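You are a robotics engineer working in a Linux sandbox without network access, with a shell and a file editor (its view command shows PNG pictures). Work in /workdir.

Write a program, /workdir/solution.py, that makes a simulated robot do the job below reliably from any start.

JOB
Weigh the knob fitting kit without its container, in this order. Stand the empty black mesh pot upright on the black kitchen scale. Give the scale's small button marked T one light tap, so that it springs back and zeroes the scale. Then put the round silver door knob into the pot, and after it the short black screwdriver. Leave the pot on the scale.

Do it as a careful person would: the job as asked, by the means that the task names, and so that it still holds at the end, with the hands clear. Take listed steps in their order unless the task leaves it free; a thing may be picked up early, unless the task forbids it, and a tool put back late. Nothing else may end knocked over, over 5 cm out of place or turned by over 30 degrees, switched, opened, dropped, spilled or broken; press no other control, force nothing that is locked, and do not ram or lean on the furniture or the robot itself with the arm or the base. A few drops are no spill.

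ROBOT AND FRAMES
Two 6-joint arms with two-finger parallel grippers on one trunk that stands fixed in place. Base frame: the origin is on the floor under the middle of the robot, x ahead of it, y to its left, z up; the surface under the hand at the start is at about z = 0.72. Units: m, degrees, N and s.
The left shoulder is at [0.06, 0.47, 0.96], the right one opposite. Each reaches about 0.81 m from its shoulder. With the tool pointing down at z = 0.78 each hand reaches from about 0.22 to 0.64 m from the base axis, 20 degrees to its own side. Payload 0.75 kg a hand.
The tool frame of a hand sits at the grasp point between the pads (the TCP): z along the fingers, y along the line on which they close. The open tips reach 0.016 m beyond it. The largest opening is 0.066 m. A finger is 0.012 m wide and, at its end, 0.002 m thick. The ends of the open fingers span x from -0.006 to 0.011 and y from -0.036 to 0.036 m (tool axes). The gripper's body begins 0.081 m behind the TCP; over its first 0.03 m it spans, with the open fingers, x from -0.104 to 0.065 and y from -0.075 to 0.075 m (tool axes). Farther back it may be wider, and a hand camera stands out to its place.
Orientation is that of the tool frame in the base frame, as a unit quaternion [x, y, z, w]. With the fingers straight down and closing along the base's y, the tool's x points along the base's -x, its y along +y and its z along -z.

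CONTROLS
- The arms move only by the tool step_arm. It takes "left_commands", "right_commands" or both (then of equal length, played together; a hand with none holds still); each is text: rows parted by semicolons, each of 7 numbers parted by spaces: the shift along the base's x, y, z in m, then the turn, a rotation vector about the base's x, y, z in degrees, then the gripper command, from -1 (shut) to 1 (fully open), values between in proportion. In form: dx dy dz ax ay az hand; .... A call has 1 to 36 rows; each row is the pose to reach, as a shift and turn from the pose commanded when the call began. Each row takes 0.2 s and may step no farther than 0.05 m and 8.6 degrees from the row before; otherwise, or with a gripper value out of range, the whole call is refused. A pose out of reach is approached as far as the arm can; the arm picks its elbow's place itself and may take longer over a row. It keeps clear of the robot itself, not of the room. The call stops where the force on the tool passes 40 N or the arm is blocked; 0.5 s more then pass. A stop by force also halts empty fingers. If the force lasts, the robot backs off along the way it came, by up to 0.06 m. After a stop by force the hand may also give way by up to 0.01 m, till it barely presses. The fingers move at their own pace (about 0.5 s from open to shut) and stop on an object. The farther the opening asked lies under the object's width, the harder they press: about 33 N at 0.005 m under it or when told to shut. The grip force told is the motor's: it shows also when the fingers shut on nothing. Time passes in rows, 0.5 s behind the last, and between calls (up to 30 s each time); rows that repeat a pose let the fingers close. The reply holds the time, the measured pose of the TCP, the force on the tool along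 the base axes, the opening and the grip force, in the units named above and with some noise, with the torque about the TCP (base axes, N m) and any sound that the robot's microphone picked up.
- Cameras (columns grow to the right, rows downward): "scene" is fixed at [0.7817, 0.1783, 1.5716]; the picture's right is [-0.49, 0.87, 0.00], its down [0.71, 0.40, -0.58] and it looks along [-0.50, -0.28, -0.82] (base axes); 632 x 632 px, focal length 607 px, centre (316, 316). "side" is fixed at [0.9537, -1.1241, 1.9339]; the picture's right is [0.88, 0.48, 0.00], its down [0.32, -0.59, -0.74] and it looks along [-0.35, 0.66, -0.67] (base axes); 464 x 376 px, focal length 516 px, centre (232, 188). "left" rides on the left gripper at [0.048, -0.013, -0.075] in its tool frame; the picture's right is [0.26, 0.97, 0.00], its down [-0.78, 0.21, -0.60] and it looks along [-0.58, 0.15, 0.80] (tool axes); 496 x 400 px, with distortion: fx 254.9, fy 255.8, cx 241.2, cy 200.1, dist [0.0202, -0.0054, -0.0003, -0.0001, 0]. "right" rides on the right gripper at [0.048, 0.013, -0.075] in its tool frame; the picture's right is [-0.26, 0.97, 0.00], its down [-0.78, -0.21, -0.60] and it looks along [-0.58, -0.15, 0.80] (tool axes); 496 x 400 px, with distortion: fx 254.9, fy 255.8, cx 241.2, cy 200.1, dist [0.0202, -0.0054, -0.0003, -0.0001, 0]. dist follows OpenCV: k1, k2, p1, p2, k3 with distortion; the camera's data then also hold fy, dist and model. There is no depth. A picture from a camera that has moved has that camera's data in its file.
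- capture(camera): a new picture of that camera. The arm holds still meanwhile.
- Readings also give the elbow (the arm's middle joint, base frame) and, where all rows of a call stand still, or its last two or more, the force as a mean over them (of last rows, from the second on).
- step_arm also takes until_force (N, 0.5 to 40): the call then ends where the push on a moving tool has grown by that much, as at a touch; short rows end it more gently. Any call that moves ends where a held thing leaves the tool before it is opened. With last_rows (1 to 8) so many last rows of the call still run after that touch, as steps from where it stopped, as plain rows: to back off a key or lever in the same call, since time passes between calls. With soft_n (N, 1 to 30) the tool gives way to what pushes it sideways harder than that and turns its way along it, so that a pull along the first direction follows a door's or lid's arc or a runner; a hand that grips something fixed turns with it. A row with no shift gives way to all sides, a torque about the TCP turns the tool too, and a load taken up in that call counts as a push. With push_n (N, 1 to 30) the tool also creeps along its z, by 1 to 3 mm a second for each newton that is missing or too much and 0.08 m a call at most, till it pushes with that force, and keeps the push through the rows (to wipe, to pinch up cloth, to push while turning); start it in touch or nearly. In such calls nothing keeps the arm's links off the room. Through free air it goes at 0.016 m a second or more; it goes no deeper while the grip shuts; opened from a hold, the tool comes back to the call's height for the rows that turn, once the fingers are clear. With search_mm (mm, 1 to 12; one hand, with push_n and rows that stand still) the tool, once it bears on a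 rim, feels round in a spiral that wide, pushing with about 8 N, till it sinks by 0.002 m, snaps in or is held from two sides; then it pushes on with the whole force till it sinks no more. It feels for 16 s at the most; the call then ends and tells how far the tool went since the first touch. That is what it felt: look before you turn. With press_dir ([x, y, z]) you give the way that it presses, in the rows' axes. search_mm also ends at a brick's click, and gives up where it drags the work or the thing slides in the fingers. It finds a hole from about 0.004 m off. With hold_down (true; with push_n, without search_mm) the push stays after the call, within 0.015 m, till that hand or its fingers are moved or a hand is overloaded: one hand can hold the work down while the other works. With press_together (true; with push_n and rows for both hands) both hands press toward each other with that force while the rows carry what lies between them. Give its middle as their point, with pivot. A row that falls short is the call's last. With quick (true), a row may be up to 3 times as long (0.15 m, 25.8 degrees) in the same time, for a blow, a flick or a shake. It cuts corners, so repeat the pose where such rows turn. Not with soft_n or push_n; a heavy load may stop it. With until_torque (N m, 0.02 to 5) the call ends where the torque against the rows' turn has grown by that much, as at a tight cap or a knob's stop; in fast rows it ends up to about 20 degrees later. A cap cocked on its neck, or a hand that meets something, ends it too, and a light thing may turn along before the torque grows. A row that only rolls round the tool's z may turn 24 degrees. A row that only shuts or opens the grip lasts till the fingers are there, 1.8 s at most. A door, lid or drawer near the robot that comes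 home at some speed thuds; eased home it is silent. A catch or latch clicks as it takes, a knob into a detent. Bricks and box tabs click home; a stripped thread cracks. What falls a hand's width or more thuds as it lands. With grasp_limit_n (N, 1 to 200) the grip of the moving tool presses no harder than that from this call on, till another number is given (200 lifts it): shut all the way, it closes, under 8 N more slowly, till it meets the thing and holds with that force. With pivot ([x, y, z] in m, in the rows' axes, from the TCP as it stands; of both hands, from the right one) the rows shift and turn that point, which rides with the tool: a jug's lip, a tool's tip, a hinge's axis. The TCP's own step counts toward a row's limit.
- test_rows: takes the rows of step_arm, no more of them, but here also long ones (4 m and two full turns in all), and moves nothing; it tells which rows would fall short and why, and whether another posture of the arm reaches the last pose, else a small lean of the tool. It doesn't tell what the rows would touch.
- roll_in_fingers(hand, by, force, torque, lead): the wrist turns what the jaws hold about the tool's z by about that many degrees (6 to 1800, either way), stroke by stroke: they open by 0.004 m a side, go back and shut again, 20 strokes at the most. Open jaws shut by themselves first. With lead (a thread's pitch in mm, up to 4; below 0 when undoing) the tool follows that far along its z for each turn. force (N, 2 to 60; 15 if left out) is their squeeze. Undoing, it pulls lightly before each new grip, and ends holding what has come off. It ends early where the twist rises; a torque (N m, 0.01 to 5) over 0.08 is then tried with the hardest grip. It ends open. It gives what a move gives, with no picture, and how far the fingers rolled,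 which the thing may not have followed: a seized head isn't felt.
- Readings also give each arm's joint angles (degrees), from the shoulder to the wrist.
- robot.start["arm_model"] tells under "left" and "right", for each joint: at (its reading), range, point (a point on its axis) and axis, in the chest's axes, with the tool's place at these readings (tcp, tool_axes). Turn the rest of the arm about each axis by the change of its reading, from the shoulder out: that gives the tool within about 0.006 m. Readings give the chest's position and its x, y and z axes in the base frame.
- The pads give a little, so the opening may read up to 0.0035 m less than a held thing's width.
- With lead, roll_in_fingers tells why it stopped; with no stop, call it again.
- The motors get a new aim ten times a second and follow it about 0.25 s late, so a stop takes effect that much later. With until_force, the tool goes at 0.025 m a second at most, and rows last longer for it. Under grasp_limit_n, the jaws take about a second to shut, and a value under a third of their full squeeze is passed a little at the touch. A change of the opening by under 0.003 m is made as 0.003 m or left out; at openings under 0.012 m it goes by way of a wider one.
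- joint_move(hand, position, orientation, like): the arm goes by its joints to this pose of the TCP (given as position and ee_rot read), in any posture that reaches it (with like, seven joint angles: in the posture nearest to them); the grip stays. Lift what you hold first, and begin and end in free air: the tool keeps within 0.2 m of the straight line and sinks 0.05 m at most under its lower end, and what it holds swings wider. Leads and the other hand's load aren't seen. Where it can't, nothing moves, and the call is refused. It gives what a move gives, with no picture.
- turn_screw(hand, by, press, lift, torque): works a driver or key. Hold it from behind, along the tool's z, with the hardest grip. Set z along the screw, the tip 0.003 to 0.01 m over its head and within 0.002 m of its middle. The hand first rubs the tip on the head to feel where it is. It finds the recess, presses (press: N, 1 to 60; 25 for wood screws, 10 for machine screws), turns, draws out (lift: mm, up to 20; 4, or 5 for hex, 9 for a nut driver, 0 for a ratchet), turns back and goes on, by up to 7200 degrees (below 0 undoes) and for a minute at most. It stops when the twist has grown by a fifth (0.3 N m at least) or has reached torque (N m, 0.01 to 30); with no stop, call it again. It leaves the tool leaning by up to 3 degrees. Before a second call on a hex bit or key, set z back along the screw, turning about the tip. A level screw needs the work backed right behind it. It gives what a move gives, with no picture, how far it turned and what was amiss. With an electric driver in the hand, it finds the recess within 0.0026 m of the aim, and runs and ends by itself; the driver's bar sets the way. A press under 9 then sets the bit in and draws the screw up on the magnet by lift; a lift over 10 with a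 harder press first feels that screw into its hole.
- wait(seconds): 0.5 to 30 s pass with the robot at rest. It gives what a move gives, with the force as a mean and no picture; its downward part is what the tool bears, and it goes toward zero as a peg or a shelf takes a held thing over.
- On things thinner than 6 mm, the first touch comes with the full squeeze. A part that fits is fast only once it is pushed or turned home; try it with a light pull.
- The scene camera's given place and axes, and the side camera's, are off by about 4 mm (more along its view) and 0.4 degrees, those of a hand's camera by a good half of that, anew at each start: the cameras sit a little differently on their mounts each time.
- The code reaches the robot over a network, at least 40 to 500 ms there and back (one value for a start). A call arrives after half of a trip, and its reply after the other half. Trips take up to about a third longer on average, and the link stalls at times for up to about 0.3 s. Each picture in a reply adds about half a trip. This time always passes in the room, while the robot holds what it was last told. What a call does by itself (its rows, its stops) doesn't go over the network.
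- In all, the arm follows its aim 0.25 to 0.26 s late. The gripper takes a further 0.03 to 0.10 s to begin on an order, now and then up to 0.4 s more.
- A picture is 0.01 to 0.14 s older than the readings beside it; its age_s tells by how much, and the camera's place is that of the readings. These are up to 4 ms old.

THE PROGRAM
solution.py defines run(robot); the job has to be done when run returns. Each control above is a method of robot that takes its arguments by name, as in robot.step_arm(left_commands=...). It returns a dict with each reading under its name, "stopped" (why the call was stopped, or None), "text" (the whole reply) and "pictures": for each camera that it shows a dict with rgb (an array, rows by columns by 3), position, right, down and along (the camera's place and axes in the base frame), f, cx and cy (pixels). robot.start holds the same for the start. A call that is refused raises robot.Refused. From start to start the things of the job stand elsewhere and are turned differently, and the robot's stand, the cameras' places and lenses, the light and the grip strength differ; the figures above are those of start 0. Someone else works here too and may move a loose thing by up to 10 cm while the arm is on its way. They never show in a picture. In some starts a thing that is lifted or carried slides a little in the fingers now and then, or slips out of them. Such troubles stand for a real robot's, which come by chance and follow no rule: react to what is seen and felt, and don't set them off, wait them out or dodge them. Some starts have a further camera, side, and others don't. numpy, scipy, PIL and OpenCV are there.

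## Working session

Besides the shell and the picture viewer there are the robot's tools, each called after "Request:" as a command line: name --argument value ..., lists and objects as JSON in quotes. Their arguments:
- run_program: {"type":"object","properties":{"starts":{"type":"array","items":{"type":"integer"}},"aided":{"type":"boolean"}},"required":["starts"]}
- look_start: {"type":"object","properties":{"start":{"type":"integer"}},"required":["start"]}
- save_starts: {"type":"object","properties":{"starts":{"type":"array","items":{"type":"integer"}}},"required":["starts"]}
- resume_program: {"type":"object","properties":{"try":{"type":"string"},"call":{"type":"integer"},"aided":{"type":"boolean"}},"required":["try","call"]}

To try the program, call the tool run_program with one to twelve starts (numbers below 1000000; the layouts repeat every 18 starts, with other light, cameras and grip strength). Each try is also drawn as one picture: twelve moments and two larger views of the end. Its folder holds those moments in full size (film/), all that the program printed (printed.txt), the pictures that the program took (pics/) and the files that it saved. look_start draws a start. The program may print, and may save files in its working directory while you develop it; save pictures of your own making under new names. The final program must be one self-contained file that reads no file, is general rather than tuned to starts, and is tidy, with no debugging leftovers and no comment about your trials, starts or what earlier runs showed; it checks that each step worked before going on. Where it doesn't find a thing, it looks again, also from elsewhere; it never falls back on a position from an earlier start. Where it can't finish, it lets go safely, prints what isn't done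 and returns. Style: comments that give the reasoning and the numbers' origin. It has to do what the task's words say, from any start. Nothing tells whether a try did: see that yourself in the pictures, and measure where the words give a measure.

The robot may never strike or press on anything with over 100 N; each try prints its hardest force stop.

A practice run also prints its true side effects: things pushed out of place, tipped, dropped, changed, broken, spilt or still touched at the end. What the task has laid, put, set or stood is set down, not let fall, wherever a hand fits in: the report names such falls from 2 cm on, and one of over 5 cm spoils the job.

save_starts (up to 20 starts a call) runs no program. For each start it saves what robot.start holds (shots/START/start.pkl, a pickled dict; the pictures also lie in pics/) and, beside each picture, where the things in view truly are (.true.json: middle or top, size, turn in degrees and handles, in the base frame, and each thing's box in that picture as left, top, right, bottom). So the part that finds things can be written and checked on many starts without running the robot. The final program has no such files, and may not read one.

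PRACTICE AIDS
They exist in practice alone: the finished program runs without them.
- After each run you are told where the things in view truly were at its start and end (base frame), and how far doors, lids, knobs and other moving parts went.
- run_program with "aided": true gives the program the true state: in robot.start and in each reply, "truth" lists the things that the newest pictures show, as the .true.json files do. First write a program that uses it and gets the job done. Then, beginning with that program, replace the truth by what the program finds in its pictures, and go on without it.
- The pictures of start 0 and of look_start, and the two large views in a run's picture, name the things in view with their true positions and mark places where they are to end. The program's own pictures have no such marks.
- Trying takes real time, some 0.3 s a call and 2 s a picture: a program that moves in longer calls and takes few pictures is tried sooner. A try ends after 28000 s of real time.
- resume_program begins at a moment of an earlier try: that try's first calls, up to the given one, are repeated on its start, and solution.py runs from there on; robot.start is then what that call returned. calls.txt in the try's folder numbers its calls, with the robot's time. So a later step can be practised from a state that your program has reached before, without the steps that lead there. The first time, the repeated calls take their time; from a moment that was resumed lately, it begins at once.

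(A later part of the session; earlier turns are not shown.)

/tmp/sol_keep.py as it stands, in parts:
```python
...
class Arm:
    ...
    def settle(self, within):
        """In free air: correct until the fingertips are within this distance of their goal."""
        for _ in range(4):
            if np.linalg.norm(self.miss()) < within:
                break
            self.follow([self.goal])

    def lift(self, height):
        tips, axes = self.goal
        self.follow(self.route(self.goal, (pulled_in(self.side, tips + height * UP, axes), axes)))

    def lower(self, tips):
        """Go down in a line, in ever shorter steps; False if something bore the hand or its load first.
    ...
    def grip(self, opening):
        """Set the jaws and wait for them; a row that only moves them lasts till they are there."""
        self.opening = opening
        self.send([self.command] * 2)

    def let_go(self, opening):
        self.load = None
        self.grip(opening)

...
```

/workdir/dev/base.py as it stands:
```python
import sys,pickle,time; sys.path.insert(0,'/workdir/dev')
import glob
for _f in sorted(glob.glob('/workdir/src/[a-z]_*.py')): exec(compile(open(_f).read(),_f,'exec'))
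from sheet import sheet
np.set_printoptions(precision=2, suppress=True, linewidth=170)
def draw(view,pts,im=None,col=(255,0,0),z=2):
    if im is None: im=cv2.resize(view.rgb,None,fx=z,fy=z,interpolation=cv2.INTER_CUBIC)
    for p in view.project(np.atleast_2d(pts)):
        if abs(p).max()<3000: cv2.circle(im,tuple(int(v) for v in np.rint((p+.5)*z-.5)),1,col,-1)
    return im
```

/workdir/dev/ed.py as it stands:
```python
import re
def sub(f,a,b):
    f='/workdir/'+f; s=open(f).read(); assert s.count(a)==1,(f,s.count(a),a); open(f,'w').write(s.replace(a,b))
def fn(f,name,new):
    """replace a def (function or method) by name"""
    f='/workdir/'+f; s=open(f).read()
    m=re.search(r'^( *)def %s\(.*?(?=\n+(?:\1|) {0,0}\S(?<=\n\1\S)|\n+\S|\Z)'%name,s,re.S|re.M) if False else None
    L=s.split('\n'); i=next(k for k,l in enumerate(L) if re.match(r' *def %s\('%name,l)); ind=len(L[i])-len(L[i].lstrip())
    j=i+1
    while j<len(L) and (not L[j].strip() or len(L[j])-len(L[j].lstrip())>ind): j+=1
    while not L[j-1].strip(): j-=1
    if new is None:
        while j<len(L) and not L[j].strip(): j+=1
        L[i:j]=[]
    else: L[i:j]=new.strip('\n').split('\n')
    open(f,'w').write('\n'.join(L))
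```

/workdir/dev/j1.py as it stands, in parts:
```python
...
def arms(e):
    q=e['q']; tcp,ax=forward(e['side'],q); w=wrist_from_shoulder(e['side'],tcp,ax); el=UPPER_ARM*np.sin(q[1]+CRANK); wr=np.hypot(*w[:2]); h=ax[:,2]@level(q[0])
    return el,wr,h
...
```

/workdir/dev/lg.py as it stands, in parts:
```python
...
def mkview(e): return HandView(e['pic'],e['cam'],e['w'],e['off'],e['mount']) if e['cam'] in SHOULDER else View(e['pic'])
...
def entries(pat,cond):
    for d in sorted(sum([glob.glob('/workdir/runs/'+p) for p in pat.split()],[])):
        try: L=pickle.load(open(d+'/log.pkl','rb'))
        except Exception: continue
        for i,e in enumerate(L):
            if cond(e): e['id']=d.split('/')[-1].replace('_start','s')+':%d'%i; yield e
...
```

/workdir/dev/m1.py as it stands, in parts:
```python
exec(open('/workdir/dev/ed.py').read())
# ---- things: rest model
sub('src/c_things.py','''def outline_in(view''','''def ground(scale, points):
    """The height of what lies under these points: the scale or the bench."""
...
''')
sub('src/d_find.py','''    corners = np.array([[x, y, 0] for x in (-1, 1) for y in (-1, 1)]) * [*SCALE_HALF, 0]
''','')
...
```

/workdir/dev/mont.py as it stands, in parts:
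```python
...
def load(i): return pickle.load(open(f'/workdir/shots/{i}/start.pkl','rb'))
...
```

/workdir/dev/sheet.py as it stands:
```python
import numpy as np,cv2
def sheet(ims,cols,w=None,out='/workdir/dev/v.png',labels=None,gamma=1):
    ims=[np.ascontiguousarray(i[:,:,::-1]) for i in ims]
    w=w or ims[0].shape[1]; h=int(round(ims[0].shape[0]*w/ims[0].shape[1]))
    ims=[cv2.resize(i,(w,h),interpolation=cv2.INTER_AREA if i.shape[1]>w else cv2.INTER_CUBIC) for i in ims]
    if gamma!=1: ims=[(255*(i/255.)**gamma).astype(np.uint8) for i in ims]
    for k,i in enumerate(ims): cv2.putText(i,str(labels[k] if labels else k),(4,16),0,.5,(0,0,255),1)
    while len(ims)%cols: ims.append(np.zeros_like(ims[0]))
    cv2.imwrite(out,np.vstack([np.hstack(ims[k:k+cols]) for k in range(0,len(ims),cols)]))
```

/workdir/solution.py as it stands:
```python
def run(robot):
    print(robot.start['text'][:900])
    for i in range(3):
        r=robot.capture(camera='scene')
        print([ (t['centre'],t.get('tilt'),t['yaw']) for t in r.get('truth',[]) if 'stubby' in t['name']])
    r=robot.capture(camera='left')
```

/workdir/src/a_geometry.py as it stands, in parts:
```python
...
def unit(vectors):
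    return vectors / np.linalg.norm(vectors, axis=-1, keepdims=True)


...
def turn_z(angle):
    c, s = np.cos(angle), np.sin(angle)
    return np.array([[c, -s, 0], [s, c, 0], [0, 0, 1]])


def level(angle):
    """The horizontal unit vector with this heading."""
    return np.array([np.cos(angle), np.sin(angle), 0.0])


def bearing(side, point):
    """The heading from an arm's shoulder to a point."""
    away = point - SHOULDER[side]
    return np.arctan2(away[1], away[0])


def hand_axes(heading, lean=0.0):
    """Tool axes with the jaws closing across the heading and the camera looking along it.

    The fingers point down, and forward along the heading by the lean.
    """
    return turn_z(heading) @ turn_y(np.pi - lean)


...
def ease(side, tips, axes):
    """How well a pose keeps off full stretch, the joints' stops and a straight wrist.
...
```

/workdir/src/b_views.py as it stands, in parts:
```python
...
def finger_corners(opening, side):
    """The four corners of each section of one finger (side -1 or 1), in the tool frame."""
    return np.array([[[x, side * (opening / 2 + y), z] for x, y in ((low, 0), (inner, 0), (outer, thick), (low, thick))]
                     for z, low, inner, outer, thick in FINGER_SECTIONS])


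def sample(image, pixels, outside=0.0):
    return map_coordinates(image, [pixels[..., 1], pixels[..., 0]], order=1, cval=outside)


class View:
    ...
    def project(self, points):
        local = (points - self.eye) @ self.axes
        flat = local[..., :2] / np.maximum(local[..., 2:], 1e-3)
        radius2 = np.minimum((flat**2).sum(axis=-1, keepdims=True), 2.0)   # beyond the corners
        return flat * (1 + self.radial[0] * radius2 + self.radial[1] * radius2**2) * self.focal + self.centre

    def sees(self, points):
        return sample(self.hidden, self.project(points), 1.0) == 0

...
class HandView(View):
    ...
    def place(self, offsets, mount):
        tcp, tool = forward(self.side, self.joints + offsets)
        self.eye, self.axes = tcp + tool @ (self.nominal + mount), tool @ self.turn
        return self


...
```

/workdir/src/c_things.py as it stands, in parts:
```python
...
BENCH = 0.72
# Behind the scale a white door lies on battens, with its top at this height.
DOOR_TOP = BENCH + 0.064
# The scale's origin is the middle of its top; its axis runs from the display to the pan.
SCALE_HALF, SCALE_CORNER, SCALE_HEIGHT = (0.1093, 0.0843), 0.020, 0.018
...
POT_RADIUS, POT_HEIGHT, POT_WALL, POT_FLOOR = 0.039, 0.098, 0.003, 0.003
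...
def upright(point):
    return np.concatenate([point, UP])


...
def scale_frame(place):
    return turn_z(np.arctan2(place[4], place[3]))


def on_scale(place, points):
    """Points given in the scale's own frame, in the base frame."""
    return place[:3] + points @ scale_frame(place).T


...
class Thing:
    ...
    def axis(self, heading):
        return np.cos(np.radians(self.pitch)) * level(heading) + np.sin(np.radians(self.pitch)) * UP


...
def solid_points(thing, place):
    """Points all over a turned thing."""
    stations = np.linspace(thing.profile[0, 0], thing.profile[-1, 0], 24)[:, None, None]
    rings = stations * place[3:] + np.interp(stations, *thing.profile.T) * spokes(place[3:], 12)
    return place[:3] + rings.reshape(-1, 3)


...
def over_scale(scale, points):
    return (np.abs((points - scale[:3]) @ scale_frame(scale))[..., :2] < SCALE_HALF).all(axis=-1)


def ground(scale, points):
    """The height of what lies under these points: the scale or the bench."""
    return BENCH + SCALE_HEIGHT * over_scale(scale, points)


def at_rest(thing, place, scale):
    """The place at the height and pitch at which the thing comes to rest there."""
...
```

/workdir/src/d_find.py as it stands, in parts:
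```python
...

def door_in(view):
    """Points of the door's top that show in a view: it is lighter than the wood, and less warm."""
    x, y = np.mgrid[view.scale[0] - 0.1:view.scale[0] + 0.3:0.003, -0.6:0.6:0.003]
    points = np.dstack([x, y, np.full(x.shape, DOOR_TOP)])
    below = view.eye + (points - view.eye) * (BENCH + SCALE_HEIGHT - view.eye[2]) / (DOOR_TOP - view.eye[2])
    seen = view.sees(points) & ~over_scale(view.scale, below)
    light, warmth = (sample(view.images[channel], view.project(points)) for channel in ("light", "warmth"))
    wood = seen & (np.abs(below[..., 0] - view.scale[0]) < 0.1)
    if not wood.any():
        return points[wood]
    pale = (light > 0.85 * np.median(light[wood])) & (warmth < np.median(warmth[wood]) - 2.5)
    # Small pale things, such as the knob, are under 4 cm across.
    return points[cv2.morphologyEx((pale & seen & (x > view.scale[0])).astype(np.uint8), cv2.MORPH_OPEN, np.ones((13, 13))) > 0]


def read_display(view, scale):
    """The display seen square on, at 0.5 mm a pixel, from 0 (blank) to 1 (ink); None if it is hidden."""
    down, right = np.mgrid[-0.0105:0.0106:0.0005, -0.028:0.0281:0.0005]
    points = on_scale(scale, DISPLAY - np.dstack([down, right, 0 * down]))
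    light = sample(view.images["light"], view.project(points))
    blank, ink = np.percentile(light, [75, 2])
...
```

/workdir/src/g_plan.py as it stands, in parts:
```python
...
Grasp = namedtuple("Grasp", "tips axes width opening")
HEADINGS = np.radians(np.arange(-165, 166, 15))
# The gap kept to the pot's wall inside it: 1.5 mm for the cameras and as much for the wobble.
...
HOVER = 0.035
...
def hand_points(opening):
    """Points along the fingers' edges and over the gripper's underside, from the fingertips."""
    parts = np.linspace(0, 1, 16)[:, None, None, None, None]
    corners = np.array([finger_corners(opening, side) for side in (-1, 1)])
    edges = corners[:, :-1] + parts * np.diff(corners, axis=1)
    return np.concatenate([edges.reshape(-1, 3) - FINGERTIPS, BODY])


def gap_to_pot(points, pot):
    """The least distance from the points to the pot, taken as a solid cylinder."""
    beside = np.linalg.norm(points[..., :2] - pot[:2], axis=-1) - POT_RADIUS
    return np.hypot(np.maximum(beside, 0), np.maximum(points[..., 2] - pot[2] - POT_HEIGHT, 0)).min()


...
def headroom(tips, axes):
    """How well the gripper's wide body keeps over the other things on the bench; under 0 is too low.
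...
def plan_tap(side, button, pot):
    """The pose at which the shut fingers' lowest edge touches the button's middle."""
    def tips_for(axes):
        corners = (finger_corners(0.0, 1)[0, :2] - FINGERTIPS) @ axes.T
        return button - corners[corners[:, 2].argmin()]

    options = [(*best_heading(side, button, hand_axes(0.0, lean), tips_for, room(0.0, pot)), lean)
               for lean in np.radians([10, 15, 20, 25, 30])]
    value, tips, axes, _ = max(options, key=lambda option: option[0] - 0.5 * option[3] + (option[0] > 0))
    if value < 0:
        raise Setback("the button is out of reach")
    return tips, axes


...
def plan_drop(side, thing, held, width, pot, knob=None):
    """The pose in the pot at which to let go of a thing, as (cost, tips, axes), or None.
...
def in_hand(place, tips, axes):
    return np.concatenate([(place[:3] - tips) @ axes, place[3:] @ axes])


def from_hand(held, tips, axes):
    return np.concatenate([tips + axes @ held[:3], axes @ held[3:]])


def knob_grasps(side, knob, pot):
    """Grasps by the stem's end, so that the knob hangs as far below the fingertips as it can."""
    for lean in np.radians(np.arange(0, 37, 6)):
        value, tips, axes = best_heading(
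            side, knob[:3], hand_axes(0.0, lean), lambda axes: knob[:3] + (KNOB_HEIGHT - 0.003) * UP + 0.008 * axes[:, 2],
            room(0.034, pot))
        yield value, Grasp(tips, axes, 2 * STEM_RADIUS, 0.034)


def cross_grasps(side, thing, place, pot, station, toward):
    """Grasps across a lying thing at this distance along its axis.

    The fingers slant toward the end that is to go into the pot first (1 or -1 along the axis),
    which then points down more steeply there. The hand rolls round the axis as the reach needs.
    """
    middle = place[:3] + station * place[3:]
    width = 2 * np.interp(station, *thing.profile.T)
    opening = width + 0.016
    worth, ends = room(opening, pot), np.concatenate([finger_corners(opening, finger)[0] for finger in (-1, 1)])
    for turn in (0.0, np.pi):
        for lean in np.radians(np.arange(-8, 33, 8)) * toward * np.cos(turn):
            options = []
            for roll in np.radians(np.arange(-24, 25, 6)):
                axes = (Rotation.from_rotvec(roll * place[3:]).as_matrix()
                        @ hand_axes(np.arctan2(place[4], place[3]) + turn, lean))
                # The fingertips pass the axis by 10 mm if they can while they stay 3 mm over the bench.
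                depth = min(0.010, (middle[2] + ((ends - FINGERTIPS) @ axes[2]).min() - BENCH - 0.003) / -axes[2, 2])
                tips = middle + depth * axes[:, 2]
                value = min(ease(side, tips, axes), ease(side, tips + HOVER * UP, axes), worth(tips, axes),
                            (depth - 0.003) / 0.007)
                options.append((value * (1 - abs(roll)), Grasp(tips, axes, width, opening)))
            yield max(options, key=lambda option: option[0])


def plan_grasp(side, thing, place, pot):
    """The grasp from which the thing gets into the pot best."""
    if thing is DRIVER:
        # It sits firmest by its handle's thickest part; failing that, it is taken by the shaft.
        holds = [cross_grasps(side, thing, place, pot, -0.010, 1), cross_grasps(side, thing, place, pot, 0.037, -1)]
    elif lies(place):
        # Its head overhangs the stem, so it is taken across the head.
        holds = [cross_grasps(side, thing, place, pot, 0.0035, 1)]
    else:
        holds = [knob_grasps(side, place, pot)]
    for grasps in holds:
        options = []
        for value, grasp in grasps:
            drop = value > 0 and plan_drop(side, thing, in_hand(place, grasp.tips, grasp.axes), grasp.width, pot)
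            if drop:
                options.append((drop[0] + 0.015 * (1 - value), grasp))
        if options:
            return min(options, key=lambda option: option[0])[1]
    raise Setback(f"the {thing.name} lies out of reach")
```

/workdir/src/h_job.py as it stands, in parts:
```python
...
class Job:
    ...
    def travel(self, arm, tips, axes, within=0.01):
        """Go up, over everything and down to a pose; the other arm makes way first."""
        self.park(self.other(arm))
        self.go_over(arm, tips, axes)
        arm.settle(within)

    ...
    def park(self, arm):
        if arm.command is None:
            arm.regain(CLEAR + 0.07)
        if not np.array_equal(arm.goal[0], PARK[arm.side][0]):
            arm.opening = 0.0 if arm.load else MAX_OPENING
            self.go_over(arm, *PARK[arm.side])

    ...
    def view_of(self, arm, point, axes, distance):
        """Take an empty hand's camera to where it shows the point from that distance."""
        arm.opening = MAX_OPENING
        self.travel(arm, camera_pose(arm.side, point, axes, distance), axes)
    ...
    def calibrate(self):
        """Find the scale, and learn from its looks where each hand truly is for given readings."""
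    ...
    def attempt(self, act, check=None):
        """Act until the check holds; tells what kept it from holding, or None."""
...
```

View /workdir/dev/v.png

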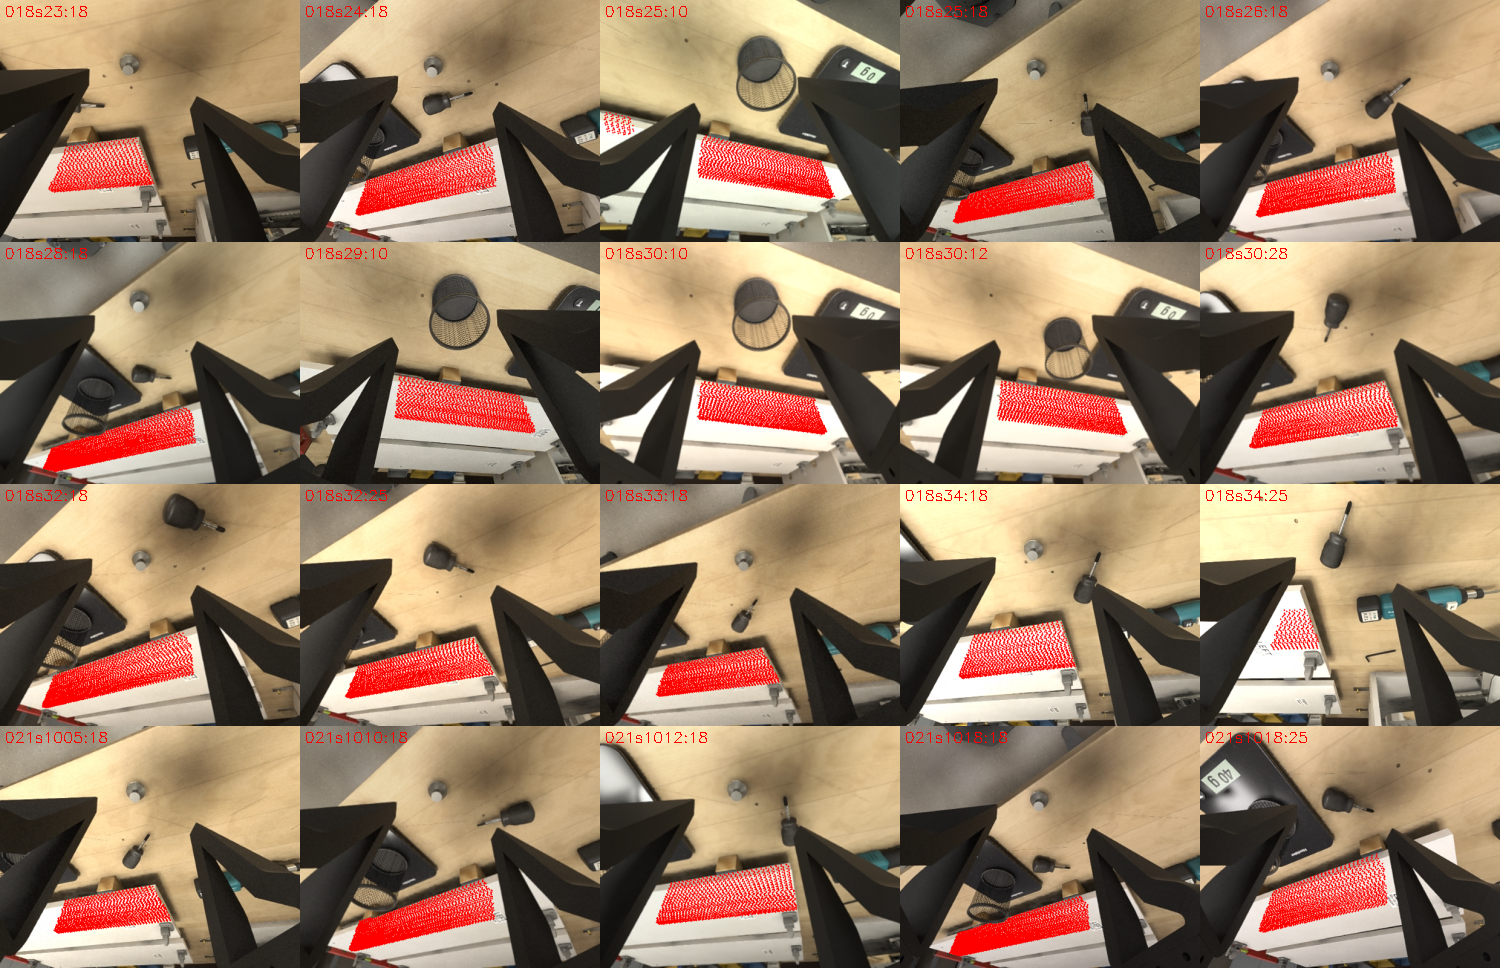

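```bash
cd /workdir && cat > dev/m2.py <<'E'
exec(open('/workdir/dev/ed.py').read())
sub('src/c_things.py','''# Behind the scale a white door lies on battens, with its top at this height.
DOOR_TOP = BENCH + 0.064
''','''# Behind the scale a white door lies on battens, between these heights.
DOOR_UNDERSIDE, DOOR_TOP = BENCH + 0.046, BENCH + 0.064
''')
fn('src/d_find.py','door_in','''
def door_in(view):
    """The lowest and the highest corner of what a view shows of the door, or None.

    It is told from the wood by being at least as light, and less warm.
    """
    x, y = np.mgrid[view.scale[0] - 0.1:view.scale[0] + 0.3:0.003, -0.6:0.6:0.003]
    pale = x > view.scale[0] + SCALE_HALF[0]
    bench = np.dstack([x, y, np.full(x.shape, BENCH)])
    wood = view.project(bench[~pale & view.sees(bench) & ~over_scale(view.scale, bench)])
    if not len(wood):
        return None
    light, warmth = view.images["light"], view.images["warmth"]
    white = (light > 0.85 * np.median(sample(light, wood))) & (warmth < np.median(sample(warmth, wood)) - 2.5)
    for height in (DOOR_UNDERSIDE, DOOR_TOP):
        pale &= sample(white * (1 - view.hidden), view.project(np.dstack([x, y, np.full(x.shape, height)]))) > 0.5
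    # Other pale things, such as the knob, are under 3 cm across.
    points = bench[cv2.morphologyEx(pale.astype(np.uint8), cv2.MORPH_OPEN, np.ones((11, 11))) > 0]
    return (points.min(axis=0), points.max(axis=0)) if len(points) else None
''')
fn('src/g_plan.py','gap_to_pot','''
def pot_obstacle(pot):
    return Obstacle(upright(pot[:3] + POT_HEIGHT * UP), (POT_RADIUS, POT_RADIUS), POT_RADIUS, 0.03)


def surroundings(view, pot):
    """The obstacles round a thing that is to be taken. The door's battens stand 1 cm out from under it."""
    obstacles, door = [pot_obstacle(pot), Obstacle(view.scale, SCALE_HALF, SCALE_CORNER, 0.003)], door_in(view)
    if door is not None:
        low, high = door
        obstacles.append(Obstacle(upright([*(low + high)[:2] / 2, DOOR_TOP]), (high - low)[:2] / 2, 0.0, 0.03))
    return obstacles


def gap(points, obstacle):
    """The least distance from the points to an obstacle."""
    local = (points - obstacle.place[:3]) @ scale_frame(obstacle.place)
    beside = np.linalg.norm(np.maximum(np.abs(local[:, :2]) - obstacle.half + obstacle.corner, 0), axis=1)
    return np.hypot(np.maximum(beside - obstacle.corner, 0), np.maximum(local[:, 2], 0)).min()
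''')
fn('src/g_plan.py','room','''
def room(opening, obstacles):
    """A worth for best_heading: the room that the hand has, from 0 at a gap of 2 mm to 1 at an ample one."""
    points = hand_points(opening)

    def worth(tips, axes):
        return min(headroom(tips, axes), *((gap(tips + points @ axes.T, obstacle) - 0.002) / (obstacle.ample - 0.002)
                                           for obstacle in obstacles))
    return worth
''')
sub('src/g_plan.py','''HEADINGS =''','''# A block with rounded corners that stands on the bench: the place of its top's middle,
# its half sizes, the corners' radius, and the gap to it that is ample.
Obstacle = namedtuple("Obstacle", "place half corner ample")
HEADINGS =''')
sub('src/g_plan.py','room(0.0, pot)), lean)','room(0.0, [pot_obstacle(pot)])), lean)')
sub('src/g_plan.py','def knob_grasps(side, knob, pot):','def knob_grasps(side, knob, obstacles):')
sub('src/g_plan.py','room(0.034, pot))','room(0.034, obstacles))')
fn('src/g_plan.py','cross_grasps','''
def cross_grasps(side, thing, place, scale, obstacles, station, toward):
    """Grasps across a lying thing at this distance along its axis.

    The fingers slant toward the end that is to go into the pot first (1 or -1 along the axis),
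    which then points down more steeply there. The hand rolls round the axis as reach and room need.
    """
    middle = place[:3] + station * place[3:]
    width = 2 * np.interp(station, *thing.profile.T)
    opening = width + 0.016
    worth = room(opening, obstacles)
    ends = np.concatenate([finger_corners(opening, finger)[0] for finger in (-1, 1)]) - FINGERTIPS
    for turn in (0.0, np.pi):
        for lean in np.radians(np.arange(-32, 33, 8)) * toward * np.cos(turn):
            options = []
            for roll in np.radians(np.arange(-36, 37, 6)):
                axes = (Rotation.from_rotvec(roll * place[3:]).as_matrix()
                        @ hand_axes(np.arctan2(place[4], place[3]) + turn, lean))
                # The fingertips pass the axis by 10 mm if they can while they stay 3 mm over the ground.
                corners = middle + ends @ axes.T
                depth = min(0.010, ((corners[:, 2] - ground(scale, corners)).min() - 0.003) / -axes[2, 2])
                tips = middle + depth * axes[:, 2]
                value = min(ease(side, tips, axes), ease(side, tips + HOVER * UP, axes), worth(tips, axes),
                            (depth - 0.003) / 0.007)
                options.append((value * (1 - abs(roll)), Grasp(tips, axes, width, opening)))
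            yield max(options, key=lambda option: option[0])
''')
sub('src/g_plan.py','def plan_grasp(side, thing, place, pot):','def plan_grasp(side, thing, place, scale, pot, obstacles):')
sub('src/g_plan.py','''        holds = [cross_grasps(side, thing, place, pot, -0.010, 1), cross_grasps(side, thing, place, pot, 0.037, -1)]''',
'''        holds = [cross_grasps(side, thing, place, scale, obstacles, *hold) for hold in ((-0.010, 1), (0.037, -1))]''')
sub('src/g_plan.py','cross_grasps(side, thing, place, pot, 0.0035, 1)','cross_grasps(side, thing, place, scale, obstacles, 0.0035, 1)')
sub('src/g_plan.py','knob_grasps(side, place, pot)]','knob_grasps(side, place, obstacles)]')
E
python3 dev/m2.py; cat > dev/a47.py <<'E'
exec(open('/workdir/dev/lg.py').read())
ims=[];res=[]
for e in entries('021_* 024_* 018_* 023_* 025_*',lambda e:(e['tag'].startswith('close_in') and e['w']>.06) ):
    v=mkview(e); v.scale=e['places']['scale']; D=door_in(v)
    if D is None: res.append((e['id'],'none'))
    else: res.append((e['id'],int(1e3*(D[0]-v.scale[:3])[0]),int(1e3*(D[1]-v.scale[:3])[1])))
    if D is None or not 135<res[-1][1]<160 or res[-1][2]>285: ims.append((v.rgb,str(res[-1])))
print(len(res),np.percentile([r[1] for r in res if len(r)==3],[0,5,25,50,75,95,100]),sorted([r[2] for r in res if len(r)==3])[-10:])
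print(len(ims)); sheet([i[0].copy() for i in ims[:15]],5,300,labels=[i[1] for i in ims])
E
OMP_NUM_THREADS=1 python3 dev/a47.py
```

```text
177 [139. 142. 143. 145. 146. 152. 254.] [277, 277, 278, 278, 278, 278, 278, 279, 280, 281]
7
```

View /workdir/dev/v.png

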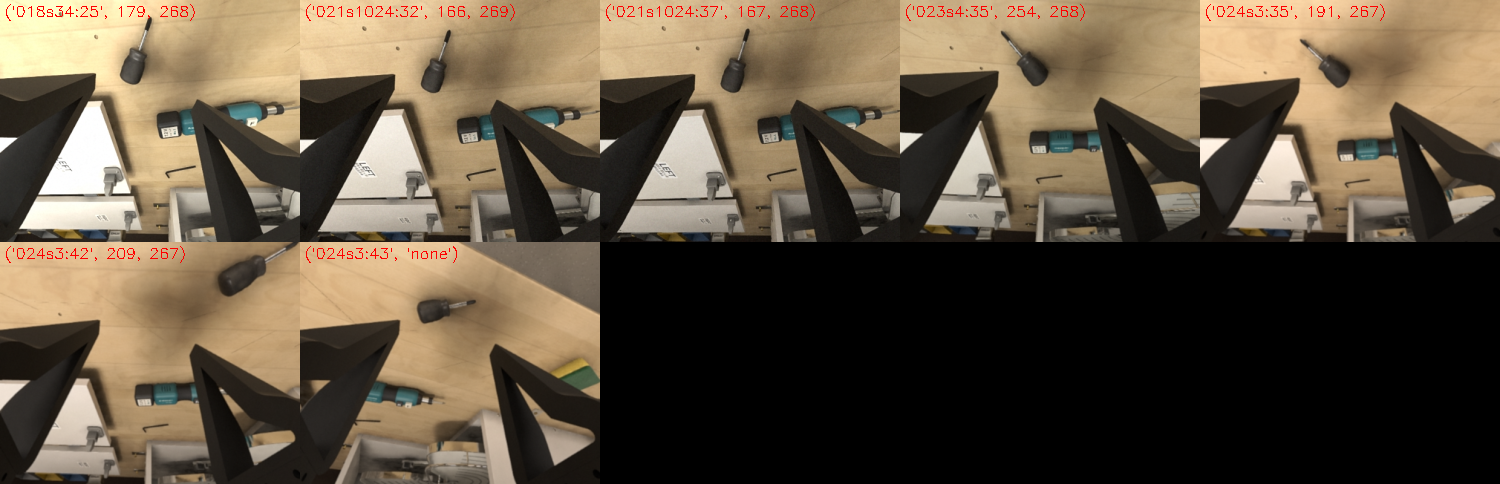

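```bash
cd /workdir && cat > dev/a48.py <<'E'
exec(open('/workdir/dev/base.py').read())
from multiprocessing import Pool
def spot(scale):
    middle=on_scale(scale,PAN); toward=(SHOULDER['left']-middle)*[1,1,0]
    return middle+np.clip(np.linalg.norm(toward)-.63,0,.025)*unit(toward)
def case(seed):
    rng=np.random.default_rng(seed); zone=sys.argv[1]; th={'d':DRIVER,'f':FALLEN_KNOB,'k':KNOB}[sys.argv[2]]
    scale=np.array([rng.choice([.4,.45,.5]),rng.choice([-.1,-.05,0]),.738,1,0,0.]); pot=upright(spot(scale))
    obs=[pot_obstacle(pot),Obstacle(scale,SCALE_HALF,SCALE_CORNER,.003),Obstacle(upright([scale[0]+.145+.08,scale[1]-.1,DOOR_TOP]),(.08,.375),0.,.03)]
    while True:
        d={'top':((-.1,-.03),(.1,.08)),'edge':((-.12,.085),(.12,.14)),'door':((.08,.11),(.15,.33)),'free':((-.13,.15),(.06,.42))}[zone]
        p=at_rest(th,np.r_[scale[:2]+rng.uniform(*d),.73,th.axis(rng.uniform(0,7))],scale)
        S=solid_points(th,p)
        if gap(S,obs[0])>0 and (S[:,2]-ground(scale,S)).min()>-.002 and abs(p[5]-th.axis(0)[2])<.3: break
    out=[]
    for side in SHOULDER:
        t=time.time()
        try:
            g=plan_grasp(side,th,p,scale,pot,obs); dr=plan_drop(side,th,in_hand(p,g.tips,g.axes),g.width,pot); out.append(('H' if g.width>.02 else 's',int(dr[0]*1e3),round(time.time()-t,1)))
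        except Setback: out.append(('-',0,round(time.time()-t,1)))
        if out[0][0]!='-': out.append(('?',0,0)); break
    return scale[:2],((p[:2]-scale[:2])*1e3).round(),int(np.degrees(np.arctan2(p[4],p[3]))),int(gap(S,obs[0])*1e3),out
R=Pool(2).map(case,range(int(sys.argv[3])))
from collections import Counter
print(sys.argv[1:],Counter(r[4][0][0]+r[4][1][0] for r in R),'cost',np.percentile([r[4][0][1] for r in R if r[4][0][1]],[50,90,100]),'t',max(r[4][0][2] for r in R))
if len(sys.argv)>4:
    for r in R:
        if r[4][0][0]=='-' and r[4][1][0]=='-': print('  ',*r[:4])
E
export OMP_NUM_THREADS=1; for z in free top edge door; do python3 dev/a48.py $z d 60; done
```

```text
['free', 'd', '60'] Counter({'H?': 60}) cost [32. 33. 39.] t 0.5
['top', 'd', '60'] Counter({'H?': 29, '--': 15, 's?': 8, '-H': 5, '-s': 3}) cost [31.  39.2 49. ] t 0.4
['edge', 'd', '60'] Counter({'H?': 53, '--': 5, 's?': 2}) cost [31.  36.2 54. ] t 0.4
['door', 'd', '60'] Counter({'H?': 33, '--': 18, 's?': 9}) cost [31.5 44.5 89. ] t 0.4
```

```bash
cd /workdir && export OMP_NUM_THREADS=1; for z in top edge door; do python3 dev/a48.py $z d 60 v; done; for t in k f; do for z in top edge door; do python3 dev/a48.py $z $t 40; done; done
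```

```text
['top', 'd', '60', 'v'] Counter({'H?': 29, '--': 15, 's?': 8, '-H': 5, '-s': 3}) cost [31.  39.2 49. ] t 0.4
   [ 0.5  -0.05] [ 63. -30.] -16 14
   [ 0.5 -0.1] [-40.  60.] 36 3
   [0.5 0. ] [62. 27.] 114 6
   [ 0.5  -0.05] [79. 55.] 90 25
   [ 0.5 -0.1] [97.  5.] -43 31
   [0.5 0. ] [ 88. -28.] -3 34
   [ 0.5  -0.05] [94. 32.] -101 36
   [ 0.45 -0.05] [85.  0.] 24 20
   [ 0.4 -0.1] [57. 65.] 130 12
   [ 0.5 -0.1] [37. 77.] 27 2
   [ 0.4  -0.05] [99. 26.] 44 20
   [0.5 0. ] [67. 30.] 30 3
   [0.5 0. ] [74. -6.] 92 20
   [ 0.45 -0.1 ] [76. -3.] 83 21
   [ 0.5  -0.05] [ 95. -19.] 14 35
['edge', 'd', '60', 'v'] Counter({'H?': 53, '--': 5, 's?': 2}) cost [31.  36.2 54. ] t 0.4
   [ 0.45 -0.05] [117. 120.] -89 79
   [ 0.5 -0.1] [117. 103.] -43 83
   [ 0.5  -0.05] [113. 116.] -101 63
   [ 0.5 -0.1] [117. 123.] 179 74
   [ 0.5 -0.1] [ 53. 103.] 14 33
['door', 'd', '60', 'v'] Counter({'H?': 33, '--': 18, 's?': 9}) cost [31.5 44.5 89. ] t 0.4
   [ 0.45 -0.05] [147. 142.] 20 124
   [ 0.5 -0.1] [149. 180.] -43 162
   [ 0.45 -0.1 ] [146. 152.] 71 129
   [0.5 0. ] [137. 186.] 17 151
   [ 0.5  -0.05] [130. 172.] 33 135
   [ 0.45 -0.05] [145. 170.] 24 142
   [ 0.5 -0.1] [112. 137.] -150 59
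   [0.4 0. ] [125. 138.] 45 109
   [0.45 0.  ] [142. 278.] 12 241
   [ 0.4 -0.1] [141. 163.] -98 107
   [0.4 0. ] [126. 125.] -78 95
   [0.45 0.  ] [134. 138.] -28 121
   [0.4 0. ] [133. 212.] 41 176
   [ 0.4  -0.05] [122. 223.] -81 153
   [0.5 0. ] [138. 231.] 30 188
   [ 0.5 -0.1] [130. 183.] 14 143
   [0.5 0. ] [141. 158.] 92 134
   [ 0.45 -0.1 ] [142. 163.] 83 134
['top', 'k', '40'] Counter({'s?': 23, '-s': 9, '--': 8}) cost [47.  61.6 64. ] t 0.8
['edge', 'k', '40'] Counter({'s?': 38, '--': 2}) cost [48.  59.8 64. ] t 0.9
['door', 'k', '40'] Counter({'s?': 32, '--': 8}) cost [49.  62.5 64. ] t 0.9
['top', 'f', '40'] Counter({'--': 20, 'H?': 15, '-H': 5}) cost [64.  75.2 76. ] t 2.5
['edge', 'f', '40'] Counter({'H?': 29, '--': 11}) cost [67. 77. 80.] t 3.0
['door', 'f', '40'] Counter({'H?': 21, '--': 19}) cost [68. 74. 79.] t 2.5
```

```bash
cd /workdir
cat > dev/e20.py <<'E'

def _collect(robot):
    job=Job(robot); job.calibrate(); job.attempt(job.stand_pot,job.pot_stands)
    rng=np.random.default_rng(int(abs(robot.start['left_position'][0])*1e6)); T={}
    def look(c):
        v=job.look(c); return v
    cap=robot.capture
    def truth():
        r=robot.capture(camera='left'); T.update({t['name']:t for t in r['truth']})
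        r=robot.capture(camera='scene'); T.update({t['name']:t for t in r['truth']})
    def where():
        t=T['stubby screwdriver']; d=job.scale[:3]-np.r_[T['kitchen scale']['centre'][:2],.738]
        a=level(np.radians(t['yaw'])); return at_rest(DRIVER,np.r_[np.array(t['handles'][0])+d+.004*a,a],job.scale)
    def fixed():
        for a in job.arms.values(): job.park(a)
        for c in job.fixed_cameras+['left','right']: job.look(c)
    Job.fixed=None
    for k in range(7):
        fixed(); truth(); p=where(); A=job.arms['left']
        view=job.view_of(A,p[:3],hand_axes(bearing('left',p[:3]),.1),.26); obs=surroundings(view,job.pot)
        try: g=plan_grasp('left',DRIVER,p,job.scale,job.pot,obs)
        except Setback: print('infeasible',p); break
        A.opening=g.opening; job.travel(A,g.tips+HOVER*UP,g.axes,.004); job.look('left')
        if k==6: break
        ok=A.lower(g.tips); A.settle(.0025); A.grip(0.); print(k,(p[:3]-job.scale[:3]).round(3),ok,g.width,A.width)
        if A.width<.002: A.grip(g.opening); A.lift(HOVER); continue
        A.load=Load(DRIVER,in_hand(p,g.tips,g.axes),g); A.lift(.02)
        for _ in range(400):
            zone=[((-.07,.0),(.05,.075)),((-.1,.085),(.08,.135))][k%2]
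            R=turn_z(rng.uniform(0,7)); q=at_rest(DRIVER,np.r_[job.scale[:2]+rng.uniform(*zone),.73,R@p[3:]],job.scale)
            S=solid_points(DRIVER,q)
            if gap(S,obs[0])<.002 or (S[:,2]-ground(job.scale,S)).min()<-.002 or np.linalg.norm(S-on_scale(job.scale,BUTTON),axis=1).min()<.025: continue
            ax=R@g.axes; tips=q[:3]-ax@A.load.held[:3]; S=solid_points(DRIVER,from_hand(A.load.held,tips,ax)); tips[2]+=.006-(S[:,2]-ground(job.scale,S)).min()
            if min(ease('left',tips,ax),ease('left',tips+HOVER*UP,ax),room(g.opening,obs)(tips,ax))<.1: continue
            try: plan_grasp('left',DRIVER,q,job.scale,job.pot,obs); break
            except Setback: pass
        else: print('no place'); break
        job.travel(A,tips+HOVER*UP,ax,.004); A.lower(tips); A.let_go(A.width+.008); A.lift(HOVER)
_run=_collect
E
cat src/[a-z]_*.py dev/tail.py dev/e20.py > solution.py && python3 -m py_compile solution.py && echo ok
```

```text
ok
```

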